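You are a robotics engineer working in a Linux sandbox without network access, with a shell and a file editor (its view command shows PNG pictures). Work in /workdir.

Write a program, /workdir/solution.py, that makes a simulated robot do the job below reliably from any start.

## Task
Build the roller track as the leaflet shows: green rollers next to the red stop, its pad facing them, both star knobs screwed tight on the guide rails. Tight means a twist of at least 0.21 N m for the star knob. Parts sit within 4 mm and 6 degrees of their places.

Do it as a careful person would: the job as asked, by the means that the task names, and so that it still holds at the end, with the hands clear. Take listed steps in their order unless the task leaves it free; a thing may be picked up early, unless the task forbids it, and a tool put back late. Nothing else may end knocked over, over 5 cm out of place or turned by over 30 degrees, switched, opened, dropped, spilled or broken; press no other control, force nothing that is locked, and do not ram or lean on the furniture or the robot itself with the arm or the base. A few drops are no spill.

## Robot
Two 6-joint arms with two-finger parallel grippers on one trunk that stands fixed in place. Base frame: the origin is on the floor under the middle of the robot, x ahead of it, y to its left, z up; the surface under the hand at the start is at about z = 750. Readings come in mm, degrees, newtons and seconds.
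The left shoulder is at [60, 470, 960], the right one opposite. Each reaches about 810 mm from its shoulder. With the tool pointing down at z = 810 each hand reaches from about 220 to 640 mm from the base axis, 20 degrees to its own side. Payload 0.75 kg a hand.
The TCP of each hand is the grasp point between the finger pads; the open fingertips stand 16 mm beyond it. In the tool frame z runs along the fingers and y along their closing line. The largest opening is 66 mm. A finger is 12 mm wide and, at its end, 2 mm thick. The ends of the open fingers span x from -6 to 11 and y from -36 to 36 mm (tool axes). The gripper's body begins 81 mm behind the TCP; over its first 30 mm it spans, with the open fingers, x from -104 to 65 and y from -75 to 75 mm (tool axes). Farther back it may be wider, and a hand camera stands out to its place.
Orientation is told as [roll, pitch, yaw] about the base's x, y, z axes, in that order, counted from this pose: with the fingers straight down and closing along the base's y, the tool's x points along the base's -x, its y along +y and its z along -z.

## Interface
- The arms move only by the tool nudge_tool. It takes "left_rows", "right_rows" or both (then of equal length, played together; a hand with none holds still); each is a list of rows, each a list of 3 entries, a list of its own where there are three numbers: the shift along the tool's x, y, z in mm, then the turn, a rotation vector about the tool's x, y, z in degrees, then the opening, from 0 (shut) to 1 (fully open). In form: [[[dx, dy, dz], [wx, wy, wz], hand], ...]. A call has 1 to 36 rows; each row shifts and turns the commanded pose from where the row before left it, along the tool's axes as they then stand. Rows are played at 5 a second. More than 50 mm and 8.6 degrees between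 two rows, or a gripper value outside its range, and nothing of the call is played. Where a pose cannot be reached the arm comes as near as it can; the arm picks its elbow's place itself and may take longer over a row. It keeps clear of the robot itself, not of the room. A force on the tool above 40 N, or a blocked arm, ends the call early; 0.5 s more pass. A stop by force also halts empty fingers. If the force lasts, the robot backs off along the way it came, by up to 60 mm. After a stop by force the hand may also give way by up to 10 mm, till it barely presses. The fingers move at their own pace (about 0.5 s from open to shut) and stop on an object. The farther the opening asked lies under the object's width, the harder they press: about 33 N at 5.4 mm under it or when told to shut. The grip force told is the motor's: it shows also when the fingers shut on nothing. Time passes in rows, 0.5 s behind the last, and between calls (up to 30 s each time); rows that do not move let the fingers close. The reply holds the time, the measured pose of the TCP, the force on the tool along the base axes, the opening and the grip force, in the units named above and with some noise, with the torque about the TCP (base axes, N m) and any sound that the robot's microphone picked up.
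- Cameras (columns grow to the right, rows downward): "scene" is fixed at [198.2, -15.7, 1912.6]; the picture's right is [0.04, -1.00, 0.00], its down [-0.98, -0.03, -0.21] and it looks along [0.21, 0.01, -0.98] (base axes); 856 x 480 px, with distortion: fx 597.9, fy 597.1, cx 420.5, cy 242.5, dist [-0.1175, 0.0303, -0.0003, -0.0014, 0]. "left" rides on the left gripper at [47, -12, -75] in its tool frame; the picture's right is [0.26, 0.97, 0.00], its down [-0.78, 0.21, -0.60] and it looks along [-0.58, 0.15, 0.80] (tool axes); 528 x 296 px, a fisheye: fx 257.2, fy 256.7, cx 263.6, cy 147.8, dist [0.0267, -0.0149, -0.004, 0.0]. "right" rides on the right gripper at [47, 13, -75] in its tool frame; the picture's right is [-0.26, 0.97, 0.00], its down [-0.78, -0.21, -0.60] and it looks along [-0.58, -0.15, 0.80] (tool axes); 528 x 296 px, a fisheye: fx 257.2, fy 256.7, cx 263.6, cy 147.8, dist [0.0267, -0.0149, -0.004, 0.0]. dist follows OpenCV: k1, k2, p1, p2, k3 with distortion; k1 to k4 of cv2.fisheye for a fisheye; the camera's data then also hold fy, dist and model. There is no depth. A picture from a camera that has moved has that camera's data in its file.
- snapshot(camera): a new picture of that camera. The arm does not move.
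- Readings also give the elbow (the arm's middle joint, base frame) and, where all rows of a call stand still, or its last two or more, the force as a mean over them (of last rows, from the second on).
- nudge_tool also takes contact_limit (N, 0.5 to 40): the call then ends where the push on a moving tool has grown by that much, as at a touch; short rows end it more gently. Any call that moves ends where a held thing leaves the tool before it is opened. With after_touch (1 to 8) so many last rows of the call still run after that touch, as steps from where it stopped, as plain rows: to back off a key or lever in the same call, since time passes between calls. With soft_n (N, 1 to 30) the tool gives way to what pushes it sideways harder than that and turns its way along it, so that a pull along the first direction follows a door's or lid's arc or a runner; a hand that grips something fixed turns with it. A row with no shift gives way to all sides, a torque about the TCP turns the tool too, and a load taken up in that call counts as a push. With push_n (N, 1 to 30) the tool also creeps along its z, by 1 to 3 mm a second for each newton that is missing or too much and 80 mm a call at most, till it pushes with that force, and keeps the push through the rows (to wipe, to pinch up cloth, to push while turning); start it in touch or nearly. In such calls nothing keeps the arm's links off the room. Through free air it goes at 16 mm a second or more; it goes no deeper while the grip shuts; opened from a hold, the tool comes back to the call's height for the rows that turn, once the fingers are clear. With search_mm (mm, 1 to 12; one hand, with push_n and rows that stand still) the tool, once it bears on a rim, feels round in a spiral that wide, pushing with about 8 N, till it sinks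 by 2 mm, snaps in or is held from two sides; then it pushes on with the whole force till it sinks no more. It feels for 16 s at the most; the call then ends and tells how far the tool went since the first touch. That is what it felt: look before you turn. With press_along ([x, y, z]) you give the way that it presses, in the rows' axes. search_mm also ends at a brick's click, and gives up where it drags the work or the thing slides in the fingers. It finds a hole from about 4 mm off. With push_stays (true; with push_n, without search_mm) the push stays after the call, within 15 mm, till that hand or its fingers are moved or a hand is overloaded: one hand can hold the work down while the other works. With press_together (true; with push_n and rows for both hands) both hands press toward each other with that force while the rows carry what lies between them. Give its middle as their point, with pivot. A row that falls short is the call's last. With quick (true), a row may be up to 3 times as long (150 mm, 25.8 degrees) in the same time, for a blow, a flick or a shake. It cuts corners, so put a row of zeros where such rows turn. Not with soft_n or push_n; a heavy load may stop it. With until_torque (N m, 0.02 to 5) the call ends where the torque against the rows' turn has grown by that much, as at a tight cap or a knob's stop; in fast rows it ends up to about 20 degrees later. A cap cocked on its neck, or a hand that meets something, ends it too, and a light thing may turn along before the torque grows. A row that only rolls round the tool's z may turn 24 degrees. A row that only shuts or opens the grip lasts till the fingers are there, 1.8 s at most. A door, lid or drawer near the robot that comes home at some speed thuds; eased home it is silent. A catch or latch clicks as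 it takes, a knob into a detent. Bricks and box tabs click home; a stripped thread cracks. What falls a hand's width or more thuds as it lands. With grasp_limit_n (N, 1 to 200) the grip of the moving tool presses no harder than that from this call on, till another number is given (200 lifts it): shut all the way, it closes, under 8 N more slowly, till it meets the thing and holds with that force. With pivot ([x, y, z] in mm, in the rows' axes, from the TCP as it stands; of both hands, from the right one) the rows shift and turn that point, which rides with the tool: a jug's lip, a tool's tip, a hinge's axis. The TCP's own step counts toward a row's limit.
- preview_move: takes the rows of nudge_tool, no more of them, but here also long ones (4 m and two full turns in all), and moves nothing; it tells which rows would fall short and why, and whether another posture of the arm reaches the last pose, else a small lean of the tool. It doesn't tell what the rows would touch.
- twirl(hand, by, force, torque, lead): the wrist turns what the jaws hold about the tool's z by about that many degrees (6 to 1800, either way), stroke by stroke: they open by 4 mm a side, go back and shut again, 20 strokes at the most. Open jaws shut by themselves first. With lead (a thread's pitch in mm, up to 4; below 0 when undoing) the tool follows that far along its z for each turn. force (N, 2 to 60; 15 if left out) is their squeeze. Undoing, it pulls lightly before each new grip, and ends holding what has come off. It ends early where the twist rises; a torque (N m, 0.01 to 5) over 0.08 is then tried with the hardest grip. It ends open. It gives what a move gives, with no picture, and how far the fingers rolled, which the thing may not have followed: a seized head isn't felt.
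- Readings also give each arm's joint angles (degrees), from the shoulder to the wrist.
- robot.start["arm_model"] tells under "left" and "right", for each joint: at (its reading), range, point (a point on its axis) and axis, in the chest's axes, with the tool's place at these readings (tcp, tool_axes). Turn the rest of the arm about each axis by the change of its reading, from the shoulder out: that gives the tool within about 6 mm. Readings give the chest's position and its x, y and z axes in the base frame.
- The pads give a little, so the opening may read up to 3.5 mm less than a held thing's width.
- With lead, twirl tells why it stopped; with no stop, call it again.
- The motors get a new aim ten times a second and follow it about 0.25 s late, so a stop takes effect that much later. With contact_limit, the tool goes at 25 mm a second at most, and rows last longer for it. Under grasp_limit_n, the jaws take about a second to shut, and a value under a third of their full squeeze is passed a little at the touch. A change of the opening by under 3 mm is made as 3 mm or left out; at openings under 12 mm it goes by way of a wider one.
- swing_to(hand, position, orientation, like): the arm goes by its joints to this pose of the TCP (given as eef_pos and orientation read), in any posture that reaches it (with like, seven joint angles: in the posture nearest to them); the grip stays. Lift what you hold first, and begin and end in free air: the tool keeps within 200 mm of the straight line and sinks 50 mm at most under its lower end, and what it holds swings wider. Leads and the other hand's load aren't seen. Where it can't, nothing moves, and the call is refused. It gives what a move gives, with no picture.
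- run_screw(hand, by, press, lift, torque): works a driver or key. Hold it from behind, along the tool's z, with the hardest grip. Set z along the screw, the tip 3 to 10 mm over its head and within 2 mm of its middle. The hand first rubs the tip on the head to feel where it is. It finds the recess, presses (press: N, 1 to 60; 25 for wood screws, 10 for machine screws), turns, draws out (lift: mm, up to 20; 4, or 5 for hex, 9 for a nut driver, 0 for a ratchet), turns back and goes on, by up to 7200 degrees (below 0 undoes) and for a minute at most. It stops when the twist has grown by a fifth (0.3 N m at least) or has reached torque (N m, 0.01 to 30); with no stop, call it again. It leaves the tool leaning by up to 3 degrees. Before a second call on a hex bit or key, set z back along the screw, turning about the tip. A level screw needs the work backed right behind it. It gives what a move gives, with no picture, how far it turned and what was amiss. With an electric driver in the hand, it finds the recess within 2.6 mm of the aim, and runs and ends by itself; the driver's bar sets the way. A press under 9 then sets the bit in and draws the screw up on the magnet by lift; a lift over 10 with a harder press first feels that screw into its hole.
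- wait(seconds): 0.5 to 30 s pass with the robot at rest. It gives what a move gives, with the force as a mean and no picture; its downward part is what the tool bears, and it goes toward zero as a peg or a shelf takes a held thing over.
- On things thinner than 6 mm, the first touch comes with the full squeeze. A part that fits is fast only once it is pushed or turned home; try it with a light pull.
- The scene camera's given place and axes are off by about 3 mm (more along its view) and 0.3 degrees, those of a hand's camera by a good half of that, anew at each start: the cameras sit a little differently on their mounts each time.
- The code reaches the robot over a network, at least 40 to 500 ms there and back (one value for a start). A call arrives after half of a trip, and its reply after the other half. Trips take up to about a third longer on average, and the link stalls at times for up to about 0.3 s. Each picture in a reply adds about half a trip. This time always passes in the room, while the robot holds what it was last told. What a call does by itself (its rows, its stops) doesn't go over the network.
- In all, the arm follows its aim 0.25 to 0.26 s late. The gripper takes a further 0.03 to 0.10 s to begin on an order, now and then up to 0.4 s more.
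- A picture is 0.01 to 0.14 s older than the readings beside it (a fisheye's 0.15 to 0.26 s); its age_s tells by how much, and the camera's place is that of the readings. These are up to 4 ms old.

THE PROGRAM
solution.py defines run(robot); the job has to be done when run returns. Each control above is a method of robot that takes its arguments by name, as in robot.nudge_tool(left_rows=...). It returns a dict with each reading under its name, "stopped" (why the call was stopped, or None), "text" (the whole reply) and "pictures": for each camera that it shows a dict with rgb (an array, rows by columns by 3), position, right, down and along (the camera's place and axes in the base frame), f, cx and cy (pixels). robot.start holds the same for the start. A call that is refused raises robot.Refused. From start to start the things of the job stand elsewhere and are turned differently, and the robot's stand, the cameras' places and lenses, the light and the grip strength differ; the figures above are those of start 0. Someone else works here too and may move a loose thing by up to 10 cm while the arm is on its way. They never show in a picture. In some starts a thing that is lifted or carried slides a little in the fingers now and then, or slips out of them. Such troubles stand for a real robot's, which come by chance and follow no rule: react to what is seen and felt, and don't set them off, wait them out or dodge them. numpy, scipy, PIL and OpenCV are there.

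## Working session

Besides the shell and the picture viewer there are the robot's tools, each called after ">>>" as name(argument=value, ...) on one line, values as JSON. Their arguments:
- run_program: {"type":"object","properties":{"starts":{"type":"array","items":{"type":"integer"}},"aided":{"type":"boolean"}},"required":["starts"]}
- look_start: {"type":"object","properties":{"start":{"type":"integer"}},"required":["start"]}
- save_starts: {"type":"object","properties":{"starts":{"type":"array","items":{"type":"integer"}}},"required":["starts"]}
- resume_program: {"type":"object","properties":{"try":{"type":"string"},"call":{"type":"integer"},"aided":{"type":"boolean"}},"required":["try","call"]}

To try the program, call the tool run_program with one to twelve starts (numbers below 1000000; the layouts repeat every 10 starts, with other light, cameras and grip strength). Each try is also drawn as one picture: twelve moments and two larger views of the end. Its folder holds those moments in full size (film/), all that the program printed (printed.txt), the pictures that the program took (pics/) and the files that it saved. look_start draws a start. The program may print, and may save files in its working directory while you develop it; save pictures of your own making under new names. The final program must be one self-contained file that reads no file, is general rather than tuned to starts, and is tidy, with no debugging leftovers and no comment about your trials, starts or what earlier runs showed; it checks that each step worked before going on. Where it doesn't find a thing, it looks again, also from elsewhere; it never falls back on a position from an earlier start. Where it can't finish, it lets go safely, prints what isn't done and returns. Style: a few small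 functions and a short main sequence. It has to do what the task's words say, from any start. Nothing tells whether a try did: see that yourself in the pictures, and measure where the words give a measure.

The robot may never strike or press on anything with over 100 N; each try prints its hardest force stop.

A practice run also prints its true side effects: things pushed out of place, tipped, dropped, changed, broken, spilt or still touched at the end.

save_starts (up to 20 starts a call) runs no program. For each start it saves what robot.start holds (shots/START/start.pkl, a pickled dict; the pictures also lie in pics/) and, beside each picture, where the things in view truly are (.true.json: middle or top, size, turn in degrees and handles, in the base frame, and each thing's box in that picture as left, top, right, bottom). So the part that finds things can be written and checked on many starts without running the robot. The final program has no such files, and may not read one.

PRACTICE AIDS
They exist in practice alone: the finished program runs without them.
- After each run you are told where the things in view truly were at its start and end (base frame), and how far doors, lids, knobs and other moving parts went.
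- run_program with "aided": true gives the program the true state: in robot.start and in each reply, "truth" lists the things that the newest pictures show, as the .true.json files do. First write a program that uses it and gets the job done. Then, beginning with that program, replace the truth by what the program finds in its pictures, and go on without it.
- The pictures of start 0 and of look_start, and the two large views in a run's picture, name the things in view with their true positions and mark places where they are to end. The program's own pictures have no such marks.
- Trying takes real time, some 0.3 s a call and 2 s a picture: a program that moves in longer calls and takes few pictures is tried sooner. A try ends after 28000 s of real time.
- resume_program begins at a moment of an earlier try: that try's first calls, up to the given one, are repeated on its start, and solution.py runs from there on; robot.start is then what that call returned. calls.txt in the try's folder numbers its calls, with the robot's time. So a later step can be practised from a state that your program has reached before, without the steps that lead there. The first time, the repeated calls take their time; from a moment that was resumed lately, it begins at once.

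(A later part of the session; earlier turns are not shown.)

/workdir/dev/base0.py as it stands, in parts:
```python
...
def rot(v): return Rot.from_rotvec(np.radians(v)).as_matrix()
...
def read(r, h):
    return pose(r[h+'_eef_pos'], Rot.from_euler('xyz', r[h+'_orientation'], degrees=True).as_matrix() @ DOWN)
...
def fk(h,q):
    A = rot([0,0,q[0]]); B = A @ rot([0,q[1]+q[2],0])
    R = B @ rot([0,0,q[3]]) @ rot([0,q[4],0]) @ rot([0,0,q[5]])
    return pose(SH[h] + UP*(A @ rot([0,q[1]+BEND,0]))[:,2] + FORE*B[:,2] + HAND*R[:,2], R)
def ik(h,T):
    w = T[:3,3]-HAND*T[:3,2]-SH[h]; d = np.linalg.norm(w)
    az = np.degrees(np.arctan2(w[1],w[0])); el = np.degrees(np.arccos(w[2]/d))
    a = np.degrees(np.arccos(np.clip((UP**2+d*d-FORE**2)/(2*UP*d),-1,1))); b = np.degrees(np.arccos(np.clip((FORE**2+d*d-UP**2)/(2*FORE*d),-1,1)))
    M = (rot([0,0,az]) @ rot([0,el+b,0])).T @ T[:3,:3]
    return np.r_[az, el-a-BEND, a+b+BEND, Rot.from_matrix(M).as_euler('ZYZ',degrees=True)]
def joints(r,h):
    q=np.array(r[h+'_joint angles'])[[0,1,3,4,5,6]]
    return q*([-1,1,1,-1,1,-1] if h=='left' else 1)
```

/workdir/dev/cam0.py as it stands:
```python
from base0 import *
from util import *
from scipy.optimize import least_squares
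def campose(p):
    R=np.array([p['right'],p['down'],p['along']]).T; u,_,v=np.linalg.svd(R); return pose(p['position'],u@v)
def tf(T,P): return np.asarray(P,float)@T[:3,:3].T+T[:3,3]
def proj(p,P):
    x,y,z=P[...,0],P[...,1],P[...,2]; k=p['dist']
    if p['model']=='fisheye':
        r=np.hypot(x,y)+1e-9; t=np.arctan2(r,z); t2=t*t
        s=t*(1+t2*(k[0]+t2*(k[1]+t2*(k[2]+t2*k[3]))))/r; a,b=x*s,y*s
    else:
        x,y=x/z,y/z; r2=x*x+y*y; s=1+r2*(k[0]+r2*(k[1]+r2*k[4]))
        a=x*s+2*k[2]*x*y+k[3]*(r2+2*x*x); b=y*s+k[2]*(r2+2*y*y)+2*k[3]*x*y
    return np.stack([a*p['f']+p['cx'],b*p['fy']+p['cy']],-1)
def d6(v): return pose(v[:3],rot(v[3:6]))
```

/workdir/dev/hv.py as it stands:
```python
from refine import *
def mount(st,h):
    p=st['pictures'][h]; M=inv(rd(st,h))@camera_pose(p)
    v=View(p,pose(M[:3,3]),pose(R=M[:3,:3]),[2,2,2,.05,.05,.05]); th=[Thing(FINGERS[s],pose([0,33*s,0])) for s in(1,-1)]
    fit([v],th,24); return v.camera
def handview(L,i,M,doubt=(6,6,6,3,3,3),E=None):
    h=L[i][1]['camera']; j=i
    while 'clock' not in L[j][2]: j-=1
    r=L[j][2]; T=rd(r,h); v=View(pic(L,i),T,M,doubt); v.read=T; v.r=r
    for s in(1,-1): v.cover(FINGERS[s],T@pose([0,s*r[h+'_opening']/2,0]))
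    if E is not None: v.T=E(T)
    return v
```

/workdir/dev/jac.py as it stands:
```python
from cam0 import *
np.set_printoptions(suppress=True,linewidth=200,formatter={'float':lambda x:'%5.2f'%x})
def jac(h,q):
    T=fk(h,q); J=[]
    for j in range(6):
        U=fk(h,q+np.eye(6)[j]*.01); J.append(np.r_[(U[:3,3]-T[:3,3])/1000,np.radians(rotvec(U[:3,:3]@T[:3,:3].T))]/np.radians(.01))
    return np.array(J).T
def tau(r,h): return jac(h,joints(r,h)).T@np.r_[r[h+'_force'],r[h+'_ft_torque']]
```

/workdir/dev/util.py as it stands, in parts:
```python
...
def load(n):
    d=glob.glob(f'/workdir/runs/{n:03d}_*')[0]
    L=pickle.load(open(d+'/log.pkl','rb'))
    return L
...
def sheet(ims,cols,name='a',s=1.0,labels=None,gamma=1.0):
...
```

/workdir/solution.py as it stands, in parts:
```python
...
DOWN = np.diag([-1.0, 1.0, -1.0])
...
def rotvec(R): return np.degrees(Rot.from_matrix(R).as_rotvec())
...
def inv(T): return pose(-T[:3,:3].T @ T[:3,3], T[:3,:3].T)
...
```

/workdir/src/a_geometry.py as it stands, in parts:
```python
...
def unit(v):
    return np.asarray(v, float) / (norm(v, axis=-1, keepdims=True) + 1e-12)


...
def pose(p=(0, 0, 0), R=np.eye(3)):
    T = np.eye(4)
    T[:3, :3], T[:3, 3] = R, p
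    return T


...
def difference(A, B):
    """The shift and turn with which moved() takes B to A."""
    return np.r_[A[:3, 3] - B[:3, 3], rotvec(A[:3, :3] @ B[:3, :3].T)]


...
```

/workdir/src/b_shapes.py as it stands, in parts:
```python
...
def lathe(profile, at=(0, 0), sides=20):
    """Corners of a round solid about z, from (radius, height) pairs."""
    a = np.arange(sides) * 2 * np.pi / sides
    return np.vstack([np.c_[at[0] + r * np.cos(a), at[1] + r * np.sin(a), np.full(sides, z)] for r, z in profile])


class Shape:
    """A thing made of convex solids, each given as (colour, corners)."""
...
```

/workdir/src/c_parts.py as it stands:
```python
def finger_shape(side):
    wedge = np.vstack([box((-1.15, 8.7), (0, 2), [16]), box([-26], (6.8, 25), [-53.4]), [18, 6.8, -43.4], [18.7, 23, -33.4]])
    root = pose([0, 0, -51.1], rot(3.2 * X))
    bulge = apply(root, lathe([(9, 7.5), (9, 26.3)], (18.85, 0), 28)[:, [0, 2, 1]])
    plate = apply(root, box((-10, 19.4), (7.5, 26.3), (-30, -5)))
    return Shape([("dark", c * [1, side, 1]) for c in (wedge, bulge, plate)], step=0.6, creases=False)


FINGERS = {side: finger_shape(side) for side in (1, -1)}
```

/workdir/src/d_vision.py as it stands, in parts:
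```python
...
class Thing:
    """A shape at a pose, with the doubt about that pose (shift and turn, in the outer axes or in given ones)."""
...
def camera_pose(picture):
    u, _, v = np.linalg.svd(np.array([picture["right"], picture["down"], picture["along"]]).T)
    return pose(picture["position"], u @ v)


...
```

```bash
cd /workdir/dev && cat >> jac.py <<'E'
def tau(r,h):
    q=joints(r,h); T=fk(h,q); F=np.array(r[h+'_force']); return jac(h,q).T@np.r_[F,np.array(r[h+'_ft_torque'])+np.cross(-0.2*T[:3,2],F)]
E
python - <<'E'
from jac import *
L=load(4)
cmd=read(L[0][2],'right'); E=[];Tq=[];Q=[]
for i,(n,k,r) in enumerate(L[:74]):
    for row in k.get('right_rows',[]): cmd=cmd@pose(row[0],rot(row[1]))
    M=read(r,'right'); q=joints(r,'right'); qc=ik('right',cmd); E.append(qc-q); Tq.append(tau(r,'right')); Q.append(q)
E=np.array(E);Tq=np.array(Tq)
for a,b in((2,38),(38,74)):
  for j in range(6):
    p=np.polyfit(Tq[a:b,j],E[a:b,j],1); print(j,p,'corr %.2f'%np.corrcoef(E[a:b,j],Tq[a:b,j])[0,1],'res %.2f'%np.std(E[a:b,j]-np.polyval(p,Tq[a:b,j])),'tau range',np.percentile(Tq[a:b,j],[0,10,90,100]))
    E[a:b,j]-=p[1]
for j in (0,1,2,4):
    print('joint',j,' (lag before move, move, lag after)')
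    A=np.array([[E[i,j]+Q[i][j]-Q[i-1][j],Q[i][j]-Q[i-1][j],E[i,j]] for i in range(3,74) if i!=38 and L[i][0]!='wait']); A=A[np.argsort(A[:,0])][::2]; print(A.T)
E
```

```text
0 [-0.19  0.12] corr -0.39 res 0.13 tau range [-0.68 -0.44  0.34  0.56]
1 [-0.34 -0.34] corr -0.96 res 0.17 tau range [-2.04 -1.66  3.06  3.81]
2 [-0.23  0.15] corr -0.58 res 0.30 tau range [-1.02 -0.88  1.33  1.70]
3 [-1.67 -0.38] corr -0.80 res 0.11 tau range [-0.15 -0.11  0.11  0.14]
4 [-0.48 -0.08] corr -0.55 res 0.22 tau range [-0.38 -0.36  0.37  0.38]
5 [-3.19  0.19] corr -0.36 res 0.21 tau range [-0.06 -0.03  0.04  0.05]
0 [-0.04  0.11] corr -0.03 res 0.21 tau range [-0.32 -0.24  0.25  0.34]
1 [-0.37 -0.17] corr -0.92 res 0.17 tau range [-1.00 -0.86  1.91  2.05]
2 [-0.27  0.04] corr -0.83 res 0.16 tau range [-1.18 -1.03  1.31  1.66]
3 [-1.43 -1.01] corr -0.64 res 0.17 tau range [-0.16 -0.11  0.12  0.14]
4 [-0.53  0.13] corr -0.72 res 0.17 tau range [-0.39 -0.38  0.37  0.39]
5 [-0.64  0.71] corr -0.13 res 0.27 tau range [-0.10 -0.06  0.07  0.11]
joint 0  (lag before move, move, lag after)
[[-3.66 -1.70 -1.56 -1.31 -0.98 -0.93 -0.83 -0.74 -0.49 -0.44 -0.36 -0.25 -0.18 -0.15 -0.11 -0.02  0.10  0.15  0.23  0.47  0.52  0.61  0.71  0.81  1.03  1.09  1.15  1.29  2.11  2.32]
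 [-3.90 -1.40 -1.40 -1.30 -1.00 -0.80 -0.60 -0.70 -0.30 -0.10 -0.40  0.00  0.00 -0.10  0.00  0.00  0.00 -0.10  0.20  0.30  0.60  0.60  0.40  0.40  0.80  1.30  1.10  1.10  2.10  2.10]
 [ 0.24 -0.30 -0.16 -0.01  0.02 -0.13 -0.23 -0.04 -0.19 -0.34  0.04 -0.25 -0.18 -0.05 -0.11 -0.02  0.10  0.25  0.03  0.17 -0.08  0.01  0.31  0.41  0.23 -0.21  0.05  0.19  0.01  0.22]]
joint 1  (lag before move, move, lag after)
[[-3.28 -2.03 -1.66 -1.49 -1.19 -1.17 -1.09 -0.96 -0.91 -0.70 -0.63 -0.60 -0.53 -0.52 -0.48 -0.45 -0.39 -0.32 -0.17 -0.08 -0.00  0.02  0.07  0.15  0.31  0.41  0.59  1.56  1.85  2.49]
 [-2.50 -1.00 -0.90 -0.40 -0.50  0.00 -0.10  0.00 -0.10  0.00  0.00  0.00  0.10  0.00  0.20  0.10  0.00 -0.10 -0.10 -0.10 -0.10  0.00  0.00  0.00  0.00  0.00  0.50  0.80  1.00  2.10]
 [-0.78 -1.03 -0.76 -1.09 -0.69 -1.17 -0.99 -0.96 -0.81 -0.70 -0.63 -0.60 -0.63 -0.52 -0.68 -0.55 -0.39 -0.22 -0.07  0.02  0.10  0.02  0.07  0.15  0.31  0.41  0.09  0.76  0.85  0.39]]
joint 2  (lag before move, move, lag after)
[[-1.88 -1.15 -1.11 -1.04 -1.03 -0.80 -0.72 -0.68 -0.52 -0.50 -0.37 -0.31 -0.14 -0.09 -0.06 -0.03 -0.00  0.03  0.07  0.16  0.18  0.21  0.27  0.54  0.58  0.66  0.80  0.89  1.28  1.42]
 [-0.80 -0.50 -1.20 -0.60 -0.60 -0.30 -0.50 -0.30  0.00 -0.10  0.00 -0.10  0.00  0.00  0.00  0.00  0.00  0.00  0.00  0.00  0.00  0.00  0.10  0.10  0.10  0.90  0.50  0.70  1.10  1.40]
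 [-1.08 -0.65  0.09 -0.44 -0.43 -0.50 -0.22 -0.38 -0.52 -0.40 -0.37 -0.21 -0.14 -0.09 -0.06 -0.03 -0.00  0.03  0.07  0.16  0.18  0.21  0.17  0.44  0.48 -0.24  0.30  0.19  0.18  0.02]]
joint 4  (lag before move, move, lag after)
[[-4.12 -1.59 -1.26 -1.02 -0.88 -0.76 -0.64 -0.55 -0.49 -0.43 -0.33 -0.27 -0.24 -0.16 -0.11  0.09  0.14  0.20  0.26  0.31  0.33  0.39  0.41  0.44  0.50  0.80  0.85  0.99  1.29  2.65]
 [-3.60 -1.50 -1.10 -0.90 -0.80 -0.10 -0.50 -0.40 -0.40 -0.20 -0.40 -0.20  0.00 -0.10 -0.10  0.00  0.20  0.30  0.00  0.10  0.10  0.20 -0.10  0.30  0.50  0.30  0.30  0.80  1.10  2.30]
 [-0.52 -0.09 -0.16 -0.12 -0.08 -0.66 -0.14 -0.15 -0.09 -0.23  0.07 -0.07 -0.24 -0.06 -0.01  0.09 -0.06 -0.10  0.26  0.21  0.23  0.19  0.51  0.14  0.00  0.50  0.55  0.19  0.19  0.35]]
```

```bash
cd /workdir/src; cat >> c_parts.py <<'E'
TABLE, BOARD_TOP = 750.0, 762.0
WALL_TOP, STUD_TOP = 50.0, 82.0
NOTCHES, STOP_SLOT = [-150, -98, -46, 6, 58, 110], 156
STUD_X, PIN_X, RAIL_Y = -30, 120, 80


def frame_shape():
    solids = [("steel", box((-180, 180), (-62.2, 62.2), (0, 7.5)))]
    cuts = [(-180, 0, 0)] + [(x, 6.3, 3.3) for x in NOTCHES] + [(STOP_SLOT, 9.5, 6.5), (180, 0, 0)]
    for s in (1, -1):
        ledge = (62.2 * s, 70 * s)
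        solids.append(("blue", box((-180, 180), (70 * s, 98 * s), (0, WALL_TOP))))
        metal = [np.vstack([box((a + mouth_a, b - mouth_b), ledge, [WALL_TOP]),
                            box((a + gap_a, b - gap_b), ledge, (0, WALL_TOP - 3))])
                 for (a, mouth_a, gap_a), (b, mouth_b, gap_b) in zip(cuts, cuts[1:])]
        metal += [box((-170, 130), ledge, (0, 40)), box((130, 175), ledge, (0, 31))]
        metal += [lathe([(2.6, 49), (2.6, STUD_TOP)], (STUD_X, RAIL_Y * s), 12)]
        metal += [lathe([(2.9, 49), (2.9, 62), (1.5, 66)], (x, RAIL_Y * s), 12) for x in (-PIN_X, PIN_X)]
        solids += [("steel", corners) for corners in metal]
    return Shape(solids, step=1.5)


def roller_shape(colour):
    solids = [(colour, lathe([(15, -58), (15, 58)], sides=32)), ("steel", lathe([(2.5, -68), (2.5, 68)], sides=12))]
    solids += [("dark", lathe([(15, 58 * s), (15, 60 * s)], sides=32)) for s in (1, -1)]
    return Shape([(c, corners[:, [2, 0, 1]]) for c, corners in solids])


def knob_shape():
    solids = [lathe([(8.6, -13), (8.6, 2)]), lathe([(13.4, 0.5), (13.4, 11.5), (6, 13)])]
    solids += [lathe([(3.7, 0), (4.8, 1.2), (4.8, 10.6), (3.7, 11.8)], 11.8 * rot(60 * k * Z)[:2, 0], 12) for k in range(6)]
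    return Shape([("dark", corners) for corners in solids], step=0.7, spacing=2, creases=False)


BOARD = Shape([("wood", box((-180, 180), (-450, 450), (-12, 0)))], step=2, spacing=5)
SHAPES = {
    "frame": frame_shape(), "steel": roller_shape("steel"), "green": roller_shape("green"), "knob": knob_shape(),
    "stop": Shape([("red", box((-68, 68), (-6, 6), (-30, 30))), ("dark", box((-49.5, 49.5), (5, 13.7), (2, 26)))]),
    "rail": Shape([("yellow", box((-140, 140), (-15, 15), (-10, 10)))]
                  + [("dark", lathe([(3.5, -10.05), (3.5, 10.05)], (x, 0))) for x in (-PIN_X, STUD_X, PIN_X)]),
}


E
cat > e_kinematics.py <<'E'
# ---------------------------------------------------------------- kinematics

UPPER_ARM, UPPER_BEND, FOREARM, HAND_LENGTH = 305.94, 11.31, 300.0, 200.0
JOINT_LOW = np.array([-175, -104, 11.5, -175, -105, -175])
JOINT_HIGH = np.array([175, 70, 178, 175, 126, 175])


def about(axis, angles):
    return Rotation.from_euler(axis, np.reshape(angles, (-1, 1)), degrees=True).as_matrix().reshape(np.shape(angles) + (3, 3))


def joint_frames(shoulder, q):
    """A point and the axis of each joint, and the tool's pose."""
    base = rot(q[0] * Z)
    fore = base @ rot((q[1] + q[2]) * Y)
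    rolled = fore @ rot(q[3] * Z)
    tool = rolled @ rot(q[4] * Y) @ rot(q[5] * Z)
    elbow = shoulder + UPPER_ARM * (base @ rot((q[1] + UPPER_BEND) * Y))[:, 2]
    wrist = elbow + FOREARM * fore[:, 2]
    return (np.array([shoulder, shoulder, elbow, wrist, wrist, wrist]),
            np.array([Z, base[:, 1], base[:, 1], fore[:, 2], rolled[:, 1], tool[:, 2]]),
            pose(wrist + HAND_LENGTH * tool[:, 2], tool))


def forward(shoulder, q):
    return joint_frames(shoulder, q)[2]


def inverse(shoulder, T):
    """Joint angles for tool poses (any leading shape); out of reach the elbow comes out straight."""
    wrist = T[..., :3, 3] - HAND_LENGTH * T[..., :3, 2] - shoulder
    d = norm(wrist, axis=-1)
    turn, dip = np.degrees(np.arctan2(wrist[..., 1], wrist[..., 0])), np.degrees(np.arccos(wrist[..., 2] / d))
    a, b = (np.degrees(np.arccos(np.clip((near ** 2 + d * d - far ** 2) / (2 * near * d), -1, 1)))
            for near, far in ((UPPER_ARM, FOREARM), (FOREARM, UPPER_ARM)))
    M = about("y", -dip - b) @ about("z", -turn) @ T[..., :3, :3]
    hand = np.degrees([np.arctan2(M[..., 1, 2], M[..., 0, 2]), np.arccos(np.clip(M[..., 2, 2], -1, 1)),
                       np.arctan2(M[..., 2, 1], -M[..., 2, 0])])
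    return np.stack([turn, dip - a - UPPER_BEND, a + b + UPPER_BEND, *hand], -1)


E
cd ../dev; cat > arm0.py <<'E'
import pickle,time
LOG=[]
class Rec:
    def __init__(s,robot): s._r=robot; s.start=robot.start; s.Refused=robot.Refused; LOG.append(('start',{},robot.start))
    def __getattr__(s,n):
        def f(**k):
            r=getattr(s._r,n)(**k); LOG.append((n,k,r)); return r
        return f
def save(): pickle.dump(LOG,open('log.pkl','wb'))
STICK=np.array([.12,.85,.42,.2,.2,.15])
class Arm0:
    def __init__(s,robot,h):
        s.robot,s.h=robot,h; s.sh=np.array([60,470 if h=='left' else -470,960.]); s.lag=np.zeros(6); s.g=1.; s.note(robot.start)
    def note(s,r):
        s.r=r; s.T=pose(r[s.h+'_eef_pos'],Rotation.from_euler('xyz',r[s.h+'_orientation'],degrees=True).as_matrix()@DOWN); s.q=inverse(s.sh,s.T)
    def go(s,T,g=None,mm=40,deg=8,ff=True,still=0,quiet=False,**k):
        if g is not None: s.g=g
        q0=s.q+s.lag; q1=inverse(s.sh,T); assert (q1>JOINT_LOW+3).all() and (q1<JOINT_HIGH-3).all(),q1
        if ff: q1=q1+np.where(abs(q1-s.q)>0.08,STICK*np.sign(q1-s.q),s.lag)
        A=forward(s.sh,q0); B=forward(s.sh,q1)
        for n in range(1,200):
            P=[forward(s.sh,q0+(q1-q0)*i/n) for i in range(n+1)]; D=[inv(a)@b for a,b in zip(P,P[1:])]
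            rows=[[d[:3,3].tolist(),rotvec(d[:3,:3]).tolist(),s.g] for d in D]
            if max(max(norm(r[0])/mm,norm(r[1])/deg) for r in rows)<=1: break
        rows+=[[[0,0,0],[0,0,0],s.g]]*still
        for i in range(0,len(rows),36): r=s.robot.nudge_tool(**{s.h+'_rows':rows[i:i+36]},**k)
        s.note(r); s.lag=np.clip(q1-s.q,-STICK,STICK)
        if not quiet: s.show(T)
        return r
    def show(s,T=None):
        r=s.r;h=s.h
        print(len(LOG)-1,h,r['clock'],s.T[:3,3],'err',None if T is None else difference(s.T,T).round(1),'F',r[h+'_force'],r[h+'_ft_torque'],'op',r[h+'_opening'],r[h+'_grip_force'],[(k,v) for k,v in r.items() if v is not None and not k.startswith(('left_','right_','chest','text','clock','pictures','truth')) and 'joints allow' not in k])
    def grip(s,g,n=1,**k):
        s.g=g; s.note(s.robot.nudge_tool(**{s.h+'_rows':[[[0,0,0],[0,0,0],g]]*n},**k)); s.show()
    def snap(s): return s.robot.snapshot(camera=s.h)
def tool(p,yaw=0,pitch=0,roll=0): return pose(p,rot(yaw*Z)@rot(pitch*Y)@rot(roll*X)@DOWN)
E
cat > e3.py <<'E'
def run(robot):
    robot=Rec(robot); rg=np.random.default_rng(1); A={h:Arm0(robot,h) for h in('left','right')}
    try:
        A['left'].go(tool([300,450,1020]))
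        for h,s in(('right',-1),('left',1)):
            a=A[h]; n=0
            while n<22:
                tg=np.array([rg.uniform(380,500),s*rg.uniform(-50,380),780]); yaw=rg.uniform(-170,170); R=rot(yaw*Z)@rot(rg.uniform(-20,45)*Y)@rot(rg.uniform(-35,35)*X)@DOWN
                cam=tg-rg.uniform(220,330)*R@unit([-0.35,0,0.93]); T=pose(cam-R@[47,0,-75],R); q=inverse(a.sh,T)
                if not((q>JOINT_LOW+8).all() and (q<JOINT_HIGH-6).all()) or T[2,3]<920 or q[4]<25 or T[0,3]>540 or T[0,3]<280 or abs(q[3])>80: continue
                a.go(T,still=1); a.snap(); n+=1
                if n%7==0:
                    for sg in(1,-1):
                        a.go(forward(a.sh,q+sg*2.5)); a.go(T,still=1); a.snap()
            a.go(tool([300,450*s,1020]))
        a=A['right']
        a.go(tool([345,-90,870],90)); a.go(tool([347,-94,808],90),mm=15); a.snap(); a.grip(0)
        a.go(tool([317,-94,808],90),mm=5);a.go(tool([277,-94,808],90),mm=5); a.snap(); robot.snapshot(camera='scene')
        a.grip(1); a.go(tool([277,-94,900],90))
    finally: save()
E
cat ../src/[a-e]_*.py arm0.py e3.py > ../solution.py
```

```text
(no output)
```

>>> run_program(starts=[0,7])

```text
start 0: the program ran to its end; ended at 277 s after 137 calls; force stops 0; side effects: none; picture: runs/005_start0/film.png
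truly, at the start (base frame, mm): blue track frame middle [425.0, -20.0, 803.0], turned -90.0 degrees; steel roller middle [365.0, 244.0, 777.0], turned -90.0 degrees; steel roller middle [365.0, 374.0, 777.0], turned -90.0 degrees; steel roller middle [525.0, 245.0, 777.0], turned -90.0 degrees; steel roller middle [499.0, 428.0, 777.0], turned 12.0 degrees; green brake roller middle [365.0, 309.0, 777.0], turned -90.0 degrees; green brake roller middle [525.0, 310.0, 777.0], turned -90.0 degrees; red end stop middle [538.0, -445.0, 792.0], turned -60.0 degrees; yellow guide rail middle [445.0, -256.0, 772.0], turned -180.0 degrees; yellow guide rail middle [445.0, -322.0, 772.0], turned -180.0 degrees; star knob middle [325.0, -410.0, 775.0], turned 90.0 degrees; star knob middle [331.0, -489.0, 766.0], turned -6.0 degrees; roller track board middle [445.0, -20.0, 762.0], turned -90.0 degrees
truly, at the end (base frame, mm): blue track frame middle [371.0, -37.0, 803.0], turned -96.0 degrees; steel roller middle [362.0, 245.0, 777.0], turned -90.0 degrees; steel roller middle [362.0, 375.0, 777.0], turned -90.0 degrees; steel roller middle [522.0, 243.0, 777.0], turned -90.0 degrees; steel roller middle [496.0, 426.0, 777.0], turned 12.0 degrees; green brake roller middle [362.0, 310.0, 777.0], turned -90.0 degrees; green brake roller middle [522.0, 309.0, 777.0], turned -90.0 degrees; red end stop middle [534.0, -446.0, 792.0], turned -60.0 degrees; yellow guide rail middle [441.0, -257.0, 772.0], turned 180.0 degrees; yellow guide rail middle [441.0, -323.0, 772.0], turned 180.0 degrees; star knob middle [321.0, -411.0, 775.0], turned 90.0 degrees; star knob middle [331.0, -489.0, 766.0], turned -6.0 degrees; roller track board middle [441.0, -21.0, 762.0], turned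 -90.0 degrees
5 left 217.1 [380.1 121.8 928.1] err [ 1.6  0.2  0.   0.3 -0.4  0. ] F [-7.3, 11.8, -2.2] [-0.35, -0.09, -0.04] op 66.0 0.1 []
107 left 220.1 [415.2 288.  946.2] err [-0.6 -1.9  1.6 -0.3  0.  -0.1] F [8.6, -8.1, -2.0] [-0.3, -0.14, -0.07] op 66.0 0.0 []
109 left 223.2 [309.3 322.3 966.4] err [ 1.4  1.8  1.5 -0.5 -0.3  0. ] F [5.7, -8.6, -0.1] [0.21, 0.15, 0.24] op 66.0 0.0 []
111 left 230.5 [514.  198.5 986.5] err [ 0.2 -2.1 -1.8  0.1  0.3 -0.7] F [6.0, -4.3, 4.5] [0.25, 0.24, -0.05] op 66.0 0.1 []
113 left 233.6 [532.6 259.2 931.1] err [-0.8 -0.8 -8.4  0.5  1.   0.2] F [25.3, -13.9, 1.9] [0.09, 0.34, 0.08] op 66.0 0.1 []
115 left 241.4 [519.5 262.2 956. ] err [ 0.9  1.3  2.  -0.4 -0.4  0.1] F [17.3, -5.1, -1.0] [0.11, -0.17, 0.05] op 66.0 0.2 []
117 left 244.9 [405.9 364.8 947.5] err [-1.7 -1.3  4.8 -0.8 -0.7  0. ] F [12.2, -0.7, -0.6] [0.05, 0.22, -0.23] op 66.0 0.0 []
119 left 247.2 [384.4 384.6 914.2] err [-1.1 -0.5  0.3 -0.5 -0.   0.3] F [1.0, 0.0, 3.0] [-0.02, -0.17, 0.18] op 66.0 0.2 []
120 left 248.8 [405.5 367.6 943.9] err [-2.1  1.5  1.2  0.1 -0.6  0.3] F [2.5, 0.4, -4.2] [0.07, 0.21, -0.24] op 66.0 0.0 []
122 left 250.9 [424.8 345.7 981. ] err [-1.  -0.2  5.4  0.1 -0.7 -0.1] F [1.2, 1.0, -5.7] [0.1, 0.25, -0.25] op 66.0 0.1 []
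123 left 252.4 [408.3 364.5 946.2] err [ 0.7 -1.6  3.5 -0.3 -0.6 -0.1] F [0.7, -1.0, 2.7] [-0.03, -0.24, 0.22] op 66.0 0.0 []
125 left 255.6 [ 476.3  281.4 1007.2] err [ 1.9 -0.4 -1.7  0.7  0.  -0.2] F [-15.0, 6.6, -5.4] [-0.18, -0.23, 0.01] op 66.0 0.1 []
127 left 258.6 [ 300.8  448.  1022. ] err [ 0.8 -2.   2.  -0.3 -0.7 -0.1] F [6.8, -0.8, 3.1] [0.02, 0.26, 0.02] op 66.0 0.0 []
128 right 262.3 [343.9 -95.  864.2] err [-1.1 -5.  -5.8 -1.2 -0.3  0.1] F [-6.7, -9.0, 1.4] [-0.28, 0.25, -0.05] op 66.0 0.0 []
129 right 264.2 [348.2 -92.4 807.7] err [ 1.2  1.6 -0.3 -0.3 -0.3  0.3] F [0.7, 1.3, 4.3] [-0.32, 0.17, 0.02] op 66.0 0.0 []
131 right 266.9 [346.9 -92.6 806.5] err None F [-2.6, -2.8, 5.4] [-0.06, 0.19, -0.01] op 36.3 33.2 []
132 right 269.3 [ 334.6 -100.   806.3] err [17.6 -6.  -1.7  0.5 -1.  -2.1] F [16.5, 16.6, -11.6] [0.04, 0.2, -0.11] op 36.4 33.1 []
133 right 272.8 [ 291.3 -104.7  806.9] err [ 14.3 -10.7  -1.1  -0.4  -0.7  -5.1] F [18.2, 10.9, -14.3] [-0.12, 0.58, -0.55] op 36.4 32.5 []
136 right 275.4 [275. -97. 808.] err None F [7.5, 4.4, -7.4] [-0.02, -0.07, -0.01] op 66.0 0.2 []
137 right 277.0 [264.4 -87.9 899.2] err [-12.6   6.1  -0.8   0.4   0.5   1.8] F [0.3, 1.5, -5.7] [0.22, -0.21, -0.01] op 66.0 0.1 []

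start 7: the program ran to its end; ended at 249 s after 137 calls; force stops 0; side effects: none; picture: runs/005_start7/film.png
truly, at the start (base frame, mm): blue track frame middle [425.0, -20.0, 803.0], turned -90.0 degrees; steel roller middle [365.0, 244.0, 777.0], turned -90.0 degrees; steel roller middle [365.0, 374.0, 777.0], turned -90.0 degrees; steel roller middle [596.0, 159.0, 777.0], turned 173.0 degrees; steel roller middle [525.0, 374.0, 777.0], turned -90.0 degrees; green brake roller middle [365.0, 309.0, 777.0], turned -90.0 degrees; green brake roller middle [525.0, 309.0, 777.0], turned -90.0 degrees; red end stop middle [515.0, -401.0, 792.0], turned -90.0 degrees; yellow guide rail middle [445.0, -256.0, 772.0], turned -180.0 degrees; yellow guide rail middle [445.0, -322.0, 772.0], turned -180.0 degrees; star knob middle [268.0, -465.0, 775.0], turned 146.0 degrees; star knob middle [335.0, -392.0, 775.0], turned 92.0 degrees; roller track board middle [445.0, -20.0, 762.0], turned -90.0 degrees
truly, at the end (base frame, mm): blue track frame middle [363.0, -31.0, 803.0], turned -97.0 degrees; steel roller middle [364.0, 244.0, 777.0], turned -90.0 degrees; steel roller middle [364.0, 374.0, 777.0], turned -90.0 degrees; steel roller middle [595.0, 158.0, 777.0], turned 173.0 degrees; steel roller middle [524.0, 374.0, 777.0], turned -90.0 degrees; green brake roller middle [364.0, 309.0, 777.0], turned -90.0 degrees; green brake roller middle [524.0, 309.0, 777.0], turned -90.0 degrees; red end stop middle [514.0, -401.0, 792.0], turned -90.0 degrees; yellow guide rail middle [444.0, -256.0, 772.0], turned 180.0 degrees; yellow guide rail middle [444.0, -322.0, 772.0], turned 180.0 degrees; star knob middle [334.0, -392.0, 775.0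], turned 92.0 degrees; roller track board middle [444.0, -20.0, 762.0], turned -90.0 degrees
377.6 120.8 925.2] err [-0.9 -0.8 -2.9  0.4  0.1 -0.2] F [-8.9, 11.8, -2.5] [-0.24, -0.02, -0.01] op 66.0 0.0 []
107 left 197.7 [416.9 287.4 945.2] err [ 1.1 -2.5  0.6 -0.2 -0.1 -0.3] F [12.3, -8.6, -2.6] [-0.3, -0.07, -0.07] op 66.0 0.0 []
109 left 200.5 [307.9 322.4 967.5] err [ 0.   1.9  2.6 -0.5 -0.3 -0.3] F [5.6, -10.3, -0.1] [0.16, 0.12, 0.23] op 66.0 0.1 []
111 left 207.4 [514.3 200.6 985.2] err [ 0.5  0.  -3.1  0.   0.4 -0.1] F [-21.3, 13.4, -7.1] [-0.09, -0.29, 0.02] op 66.0 0.1 []
113 left 209.9 [533.  260.  933.7] err [-0.4  0.  -5.8 -0.2  0.5  0.1] F [26.2, -14.4, 2.1] [0.02, 0.31, 0.04] op 66.0 0.0 []
115 left 217.3 [517.9 262.2 953.5] err [-0.7  1.3 -0.5 -0.   0.2  0.4] F [21.3, -6.5, 1.0] [0.16, 0.25, -0.11] op 66.0 0.1 []
117 left 220.3 [407.5 366.1 946. ] err [-0.1 -0.   3.3 -0.7 -0.6 -0.3] F [12.2, -0.6, -1.8] [-0.01, 0.21, -0.21] op 66.0 0.1 []
119 left 222.0 [386.3 386.5 914.2] err [ 0.8  1.4  0.3 -0.3  0.3  0.7] F [2.6, -1.0, 2.4] [-0.04, -0.2, 0.19] op 66.0 0.1 []
120 left 223.4 [405.  366.9 946. ] err [-2.6  0.8  3.3  0.2 -0.1 -0.1] F [3.4, -0.4, -4.9] [0.02, 0.23, -0.27] op 66.0 0.0 []
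122 left 225.1 [424.8 346.9 977.8] err [-1.   1.   2.2  0.1 -0.7  0.4] F [1.0, 0.3, -6.3] [0.11, 0.16, -0.21] op 66.0 0.1 []
123 left 226.6 [409.6 367.  945.6] err [ 2.   0.9  2.9 -0.4 -0.5  0. ] F [2.1, -0.8, 4.2] [0.0, -0.22, 0.22] op 66.0 0.1 []
125 left 229.3 [ 475.   280.2 1007.1] err [ 0.6 -1.6 -1.8  0.7  0.   0.1] F [-17.0, 7.5, -6.5] [-0.19, -0.21, -0.03] op 66.0 0.0 []
127 left 232.0 [ 300.2  448.7 1024.4] err [ 0.2 -1.3  4.4 -0.4 -1.1 -0.1] F [7.6, -1.1, 5.1] [0.12, 0.27, -0.01] op 66.0 0.0 []
128 right 235.5 [345.7 -95.3 859.5] err [  0.7  -5.3 -10.5  -1.6   0.5  -0.1] F [-7.2, -9.1, 1.9] [-0.13, 0.27, -0.06] op 66.0 0.1 []
129 right 237.3 [347.3 -99.  798.1] err [ 0.3 -5.  -9.9 -0.7  0.4 -0.3] F [1.0, 0.8, 4.9] [-0.25, 0.09, 0.03] op 66.0 0.0 []
131 right 239.4 [346.9 -99.2 797.6] err None F [-0.5, -0.9, 6.2] [-0.06, -0.08, -0.01] op 35.9 32.9 []
132 right 241.6 [ 332.6 -103.7  797.7] err [ 15.6  -9.7 -10.3  -0.5  -0.2  -2. ] F [17.2, 13.5, -11.1] [0.09, -0.53, -0.01] op 35.9 32.6 []
133 right 244.9 [ 278.3 -101.4  799.7] err [ 1.3 -7.4 -8.3 -1.4  0.6 -4.7] F [15.8, 16.0, -22.2] [-0.01, -0.06, -0.75] op 36.3 33.3 []
136 right 247.0 [264.6 -90.6 810.8] err None F [6.8, 8.4, -6.7] [0.17, 0.03, -0.09] op 66.0 0.1 []
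137 right 248.4 [273.9 -95.2 897.9] err [-3.1 -1.2 -2.1 -0.3 -0.1  0.6] F [-0.1, 1.4, -6.4] [0.28, -0.04, -0.09] op 66.0 0.1 []
```

```bash
ls /workdir/runs
```

```text
002_start2
003_start0
004_start0
005_start0
005_start7
```

```bash
cd /workdir/dev; export OMP_NUM_THREADS=1 OPENBLAS_NUM_THREADS=1; cat > cal.py <<'E'
from hv import *
def load2(d): return pickle.load(open(f'/workdir/runs/{d}/log.pkl','rb'))
def things(s):
    T=[]
    for t in json.load(open(f'/workdir/shots/{s}/pics/000_scene.true.json'))['things']:
        c=np.array(t['centre']); y=t['yaw']; n=t['name']
        if 'frame' in n: T.append(Thing(SHAPES['frame'],pose(c-41*Z,rot(y*Z))))
        if 'rail' in n: T.append(Thing(SHAPES['rail'],pose(c,rot(y*Z))))
        if 'board' in n: T.append(Thing(BOARD,pose(c)))
        if 'green' in n: T.append(Thing(SHAPES['green'],pose(c,rot((y+90)*Z)),[.5,.5,0,0,0,0]))
    return T
if __name__=='__main__':
  out=[]
  for s in(0,7):
    L=load2(f'005_start{s}'); M={h:mount(L[0][2],h) for h in('left','right')}
    for i in range(128):
        if L[i][0]!='snapshot': continue
        h=L[i][1]['camera']; v=handview(L,i,M[h]); t=things(s); fit([v],t,40); sup=sum(a.support*a.samples for a in t)/sum(a.samples for a in t)
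        out.append((s,h,i,v.read,v.T,v.weight,sup,{k:x for k,x in v.r.items() if k!='pictures'},camera_pose(v.lens)))
        if s==0: print(h[0],i,inverse(np.array([60,470 if h=='left' else -470,960]),v.read).round(0),difference(v.T,v.read).round(1),round(sup,2))
  pickle.dump(out,open('cal.pkl','wb'))
  sheet([pic(L,135)['rgb']],1)
E
python cal.py
```

```text
r 3 [-18.  10. 113.  47.  71.  77.] [-5.  -2.6 -5.2 -2.9 -0.1  1.1] 0.91
r 5 [ 31.   5. 114.  19.  42.  -0.] [-1.5  3.5  1.  -1.  -2.8  1.3] 0.84
r 7 [ 25.  49.  41.  10. 116.  92.] [-1.9  1.8 -3.1 -1.6 -2.3  0.6] 0.92
r 9 [ 45.  22.  70.  -0.  87. -40.] [-1.4  5.4  1.3 -0.3 -2.8  0.7] 0.83
r 11 [ 49.  24.  74. -21.  94.  36.] [ 0.   5.2  1.7 -0.1 -2.8  1.5] 0.88
r 13 [ 54.  22.  83. -27. 103. -14.] [-0.1  6.4  1.6  0.2 -2.4  1.8] 0.82
r 15 [ 70.  21.  99. -44.  85. -29.] [-3.7 10.7  2.6  1.  -1.8  2.7] 0.81
r 18 [ 70.  22.  98. -44.  86. -30.] [-3.7 10.7  2.3  1.1 -1.8  2.6] 0.81
r 21 [ 70.  22.  98. -44.  85. -30.] [-4.2 10.2  2.4  0.9 -1.7  2.5] 0.81
r 23 [ 28.   1. 110.  17.  53. -13.] [-1.4  2.4  0.7 -1.  -2.7  1. ] 0.82
r 25 [  2.  27.  80.  16.  85. -55.] [-1.2 -1.  -1.9 -2.2 -1.7  1. ] 0.9
r 27 [ 44.  45.  47.   5.  77. -68.] [-2.4  5.2  1.1 -0.3 -2.6  0.6] 0.8
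r 29 [ 16.  12. 100.  30.  75.  49.] [-1.8 -0.3 -3.3 -2.  -2.   0.9] 0.8
r 31 [ 27.  32.  68.  -2.  84. -78.] [-0.9  2.6  0.9 -1.1 -2.4  1.2] 0.82
r 33 [50. 41. 48.  7. 79. 91.] [-2.   4.8  1.6 -0.2 -2.6  0.4] 0.86
r 35 [ 22.   9. 100.  -5.  70. -54.] [ 0.7  2.4  2.1 -1.3 -2.3  1.4] 0.8
r 38 [ 22.   9. 100.  -5.  71. -54.] [ 1.   2.6  2.4 -1.3 -2.3  1.5] 0.82
r 41 [ 21.   9. 100.  -5.  70. -54.] [ 0.8  2.4  1.9 -1.3 -2.2  1.4] 0.84
r 43 [ 23.  30.  78.  24.  68. 157.] [-1.6  1.3 -2.2 -1.5 -1.9  0.9] 0.8
r 45 [ 6. 18. 97. 31. 73. 65.] [-2.2 -1.1 -3.5 -2.5 -1.5  1. ] 0.92
r 47 [ 23.  15.  87.  36.  74. 102.] [-1.6  0.2 -3.1 -1.6 -1.9  0.4] 0.86
r 49 [40. 12. 85. -6. 87. 33.] [ 0.9  3.9  1.2 -0.8 -2.9  1.2] 0.85
r 51 [  9.  14.  94.  -1.  83. -78.] [ 0.5 -0.2  1.1 -1.9 -1.9  1.4] 0.87
r 53 [  59.   50.   46.  -32.  100. -134.] [-2.4  7.2  3.2  0.2 -2.1  1.4] 0.86
r 55 [38. 23. 78. 21. 78. 13.] [-1.3  3.6 -1.6 -0.9 -2.8  0.5] 0.86
r 58 [38. 23. 79. 21. 78. 14.] [-1.3  3.5 -1.4 -1.  -2.8  0.5] 0.87
r 61 [38. 23. 79. 21. 78. 13.] [-1.6  3.7 -1.9 -0.9 -2.8  0.5] 0.86
r 63 [ 10.  24.  86.  19.  80. -30.] [-1.  -0.2 -2.1 -2.  -2.   0.9] 0.81
l 66 [-10.  28.  73. -10. 109. -24.] [ 0.1 -0.5 -3.9  3.8 -2.6 -4. ] 0.83
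l 68 [ -57.    4.  102.   -4.   46. -118.] [-4.3 -8.8  2.4  1.4 -5.5 -4.5] 0.84
l 70 [-51.  53.  37.  20. 113.  70.] [ 0.1 -9.8  1.4  1.8 -3.4 -4. ] 0.86
l 72 [-71.  56.  39.  46.  85.  72.] [ -7.6 -16.4   8.6   1.9  -4.2  -4.5] 0.84
l 74 [-41. -14. 127.  28.  36. 105.] [ -3.1 -13.4   7.4   3.2  -4.1  -6. ] 0.79
l 76 [-33.  18.  84. -13.  82. -50.] [-0.2 -1.9 -4.3  2.8 -4.5 -4.1] 0.87
l 78 [ -55.   22.   76.   15.   80. -161.] [ 1.3 -9.8  4.3  1.8 -4.  -4.5] 0.87
l 81 [ -55.   22.   77.   15.   79. -160.] [  0.9 -10.    4.4   1.8  -4.1  -4.5] 0.87
l 84 [ -55.   21.   77.   15.   80. -161.] [ 1.  -9.6  4.3  1.8 -4.1 -4.4] 0.87
l 86 [-47.  51.  26. -12. 112. -48.] [-1.2 -8.  -4.9  1.4 -4.6 -2.3] 0.84
l 88 [-44.  44.  58.  22. 112.  34.] [ 3.1 -7.9  1.   2.  -2.7 -4.9] 0.84
l 90 [-35.  41.  45. -15. 113. -19.] [-0.3 -5.5 -6.2  2.2 -4.2 -2.8] 0.85
l 92 [-34.  -3. 110. -27.  59. -39.] [-1.5 -2.3 -4.8  3.2 -5.  -4. ] 0.81
l 94 [-58.   1. 111.  34.  61.   3.] [ -1.3 -15.5   8.1   2.2  -4.   -5.9] 0.8
l 96 [ -58.   42.   47.   12.   86. -129.] [ -1.4 -10.5   2.7   1.8  -4.5  -3.7] 0.86
l 98 [-50.   4. 111.   1.  46. -62.] [-2.1 -9.8  1.6  2.  -4.9 -5.4] 0.81
l 101 [-50.   4. 111.   1.  46. -61.] [-1.8 -9.7  1.9  2.  -4.9 -5.4] 0.82
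l 104 [-50.   5. 110.   1.  46. -61.] [-1.8 -9.5  1.5  2.  -5.  -5.4] 0.81
l 106 [-55.  26.  81.  18.  75.  65.] [  0.9 -12.6   3.9   1.8  -3.9  -5.4] 0.85
l 108 [-39.  23.  86.  24.  92.  70.] [ 4.7 -8.6  3.8  2.5 -2.7 -5.6] 0.88
l 110 [-57.  -7. 126.  42.  75.  14.] [  3.1 -15.    6.5   1.8  -2.8  -6.4] 0.86
l 112 [ -29.   50.   26.   -5.  113. -134.] [ 1.2 -4.4 -2.4  2.7 -3.3 -2.3] 0.89
l 114 [ -28.   46.   44.   12.  102. -164.] [ 1.6 -5.5  1.4  3.2 -3.2 -3.9] 0.83
l 116 [-15.  34.  63. -23.  89.  69.] [-1.2 -1.5 -6.1  3.9 -3.7 -3.3] 0.78
l 118 [ -1.   0. 117. -34.  61.  46.] [-4.7  1.1 -6.8  5.  -3.2 -4.5] 0.82
l 121 [ -1.   0. 118. -34.  60.  46.] [-4.5  1.3 -6.5  5.1 -3.  -4.8] 0.82
l 124 [ -1.   1. 117. -34.  61.  46.] [-4.8  1.7 -7.   5.1 -3.  -4.7] 0.82
l 126 [-24.  29.  59.   0. 104.   7.] [ 1.9 -2.6 -0.9  3.3 -3.6 -3.5] 0.83
```

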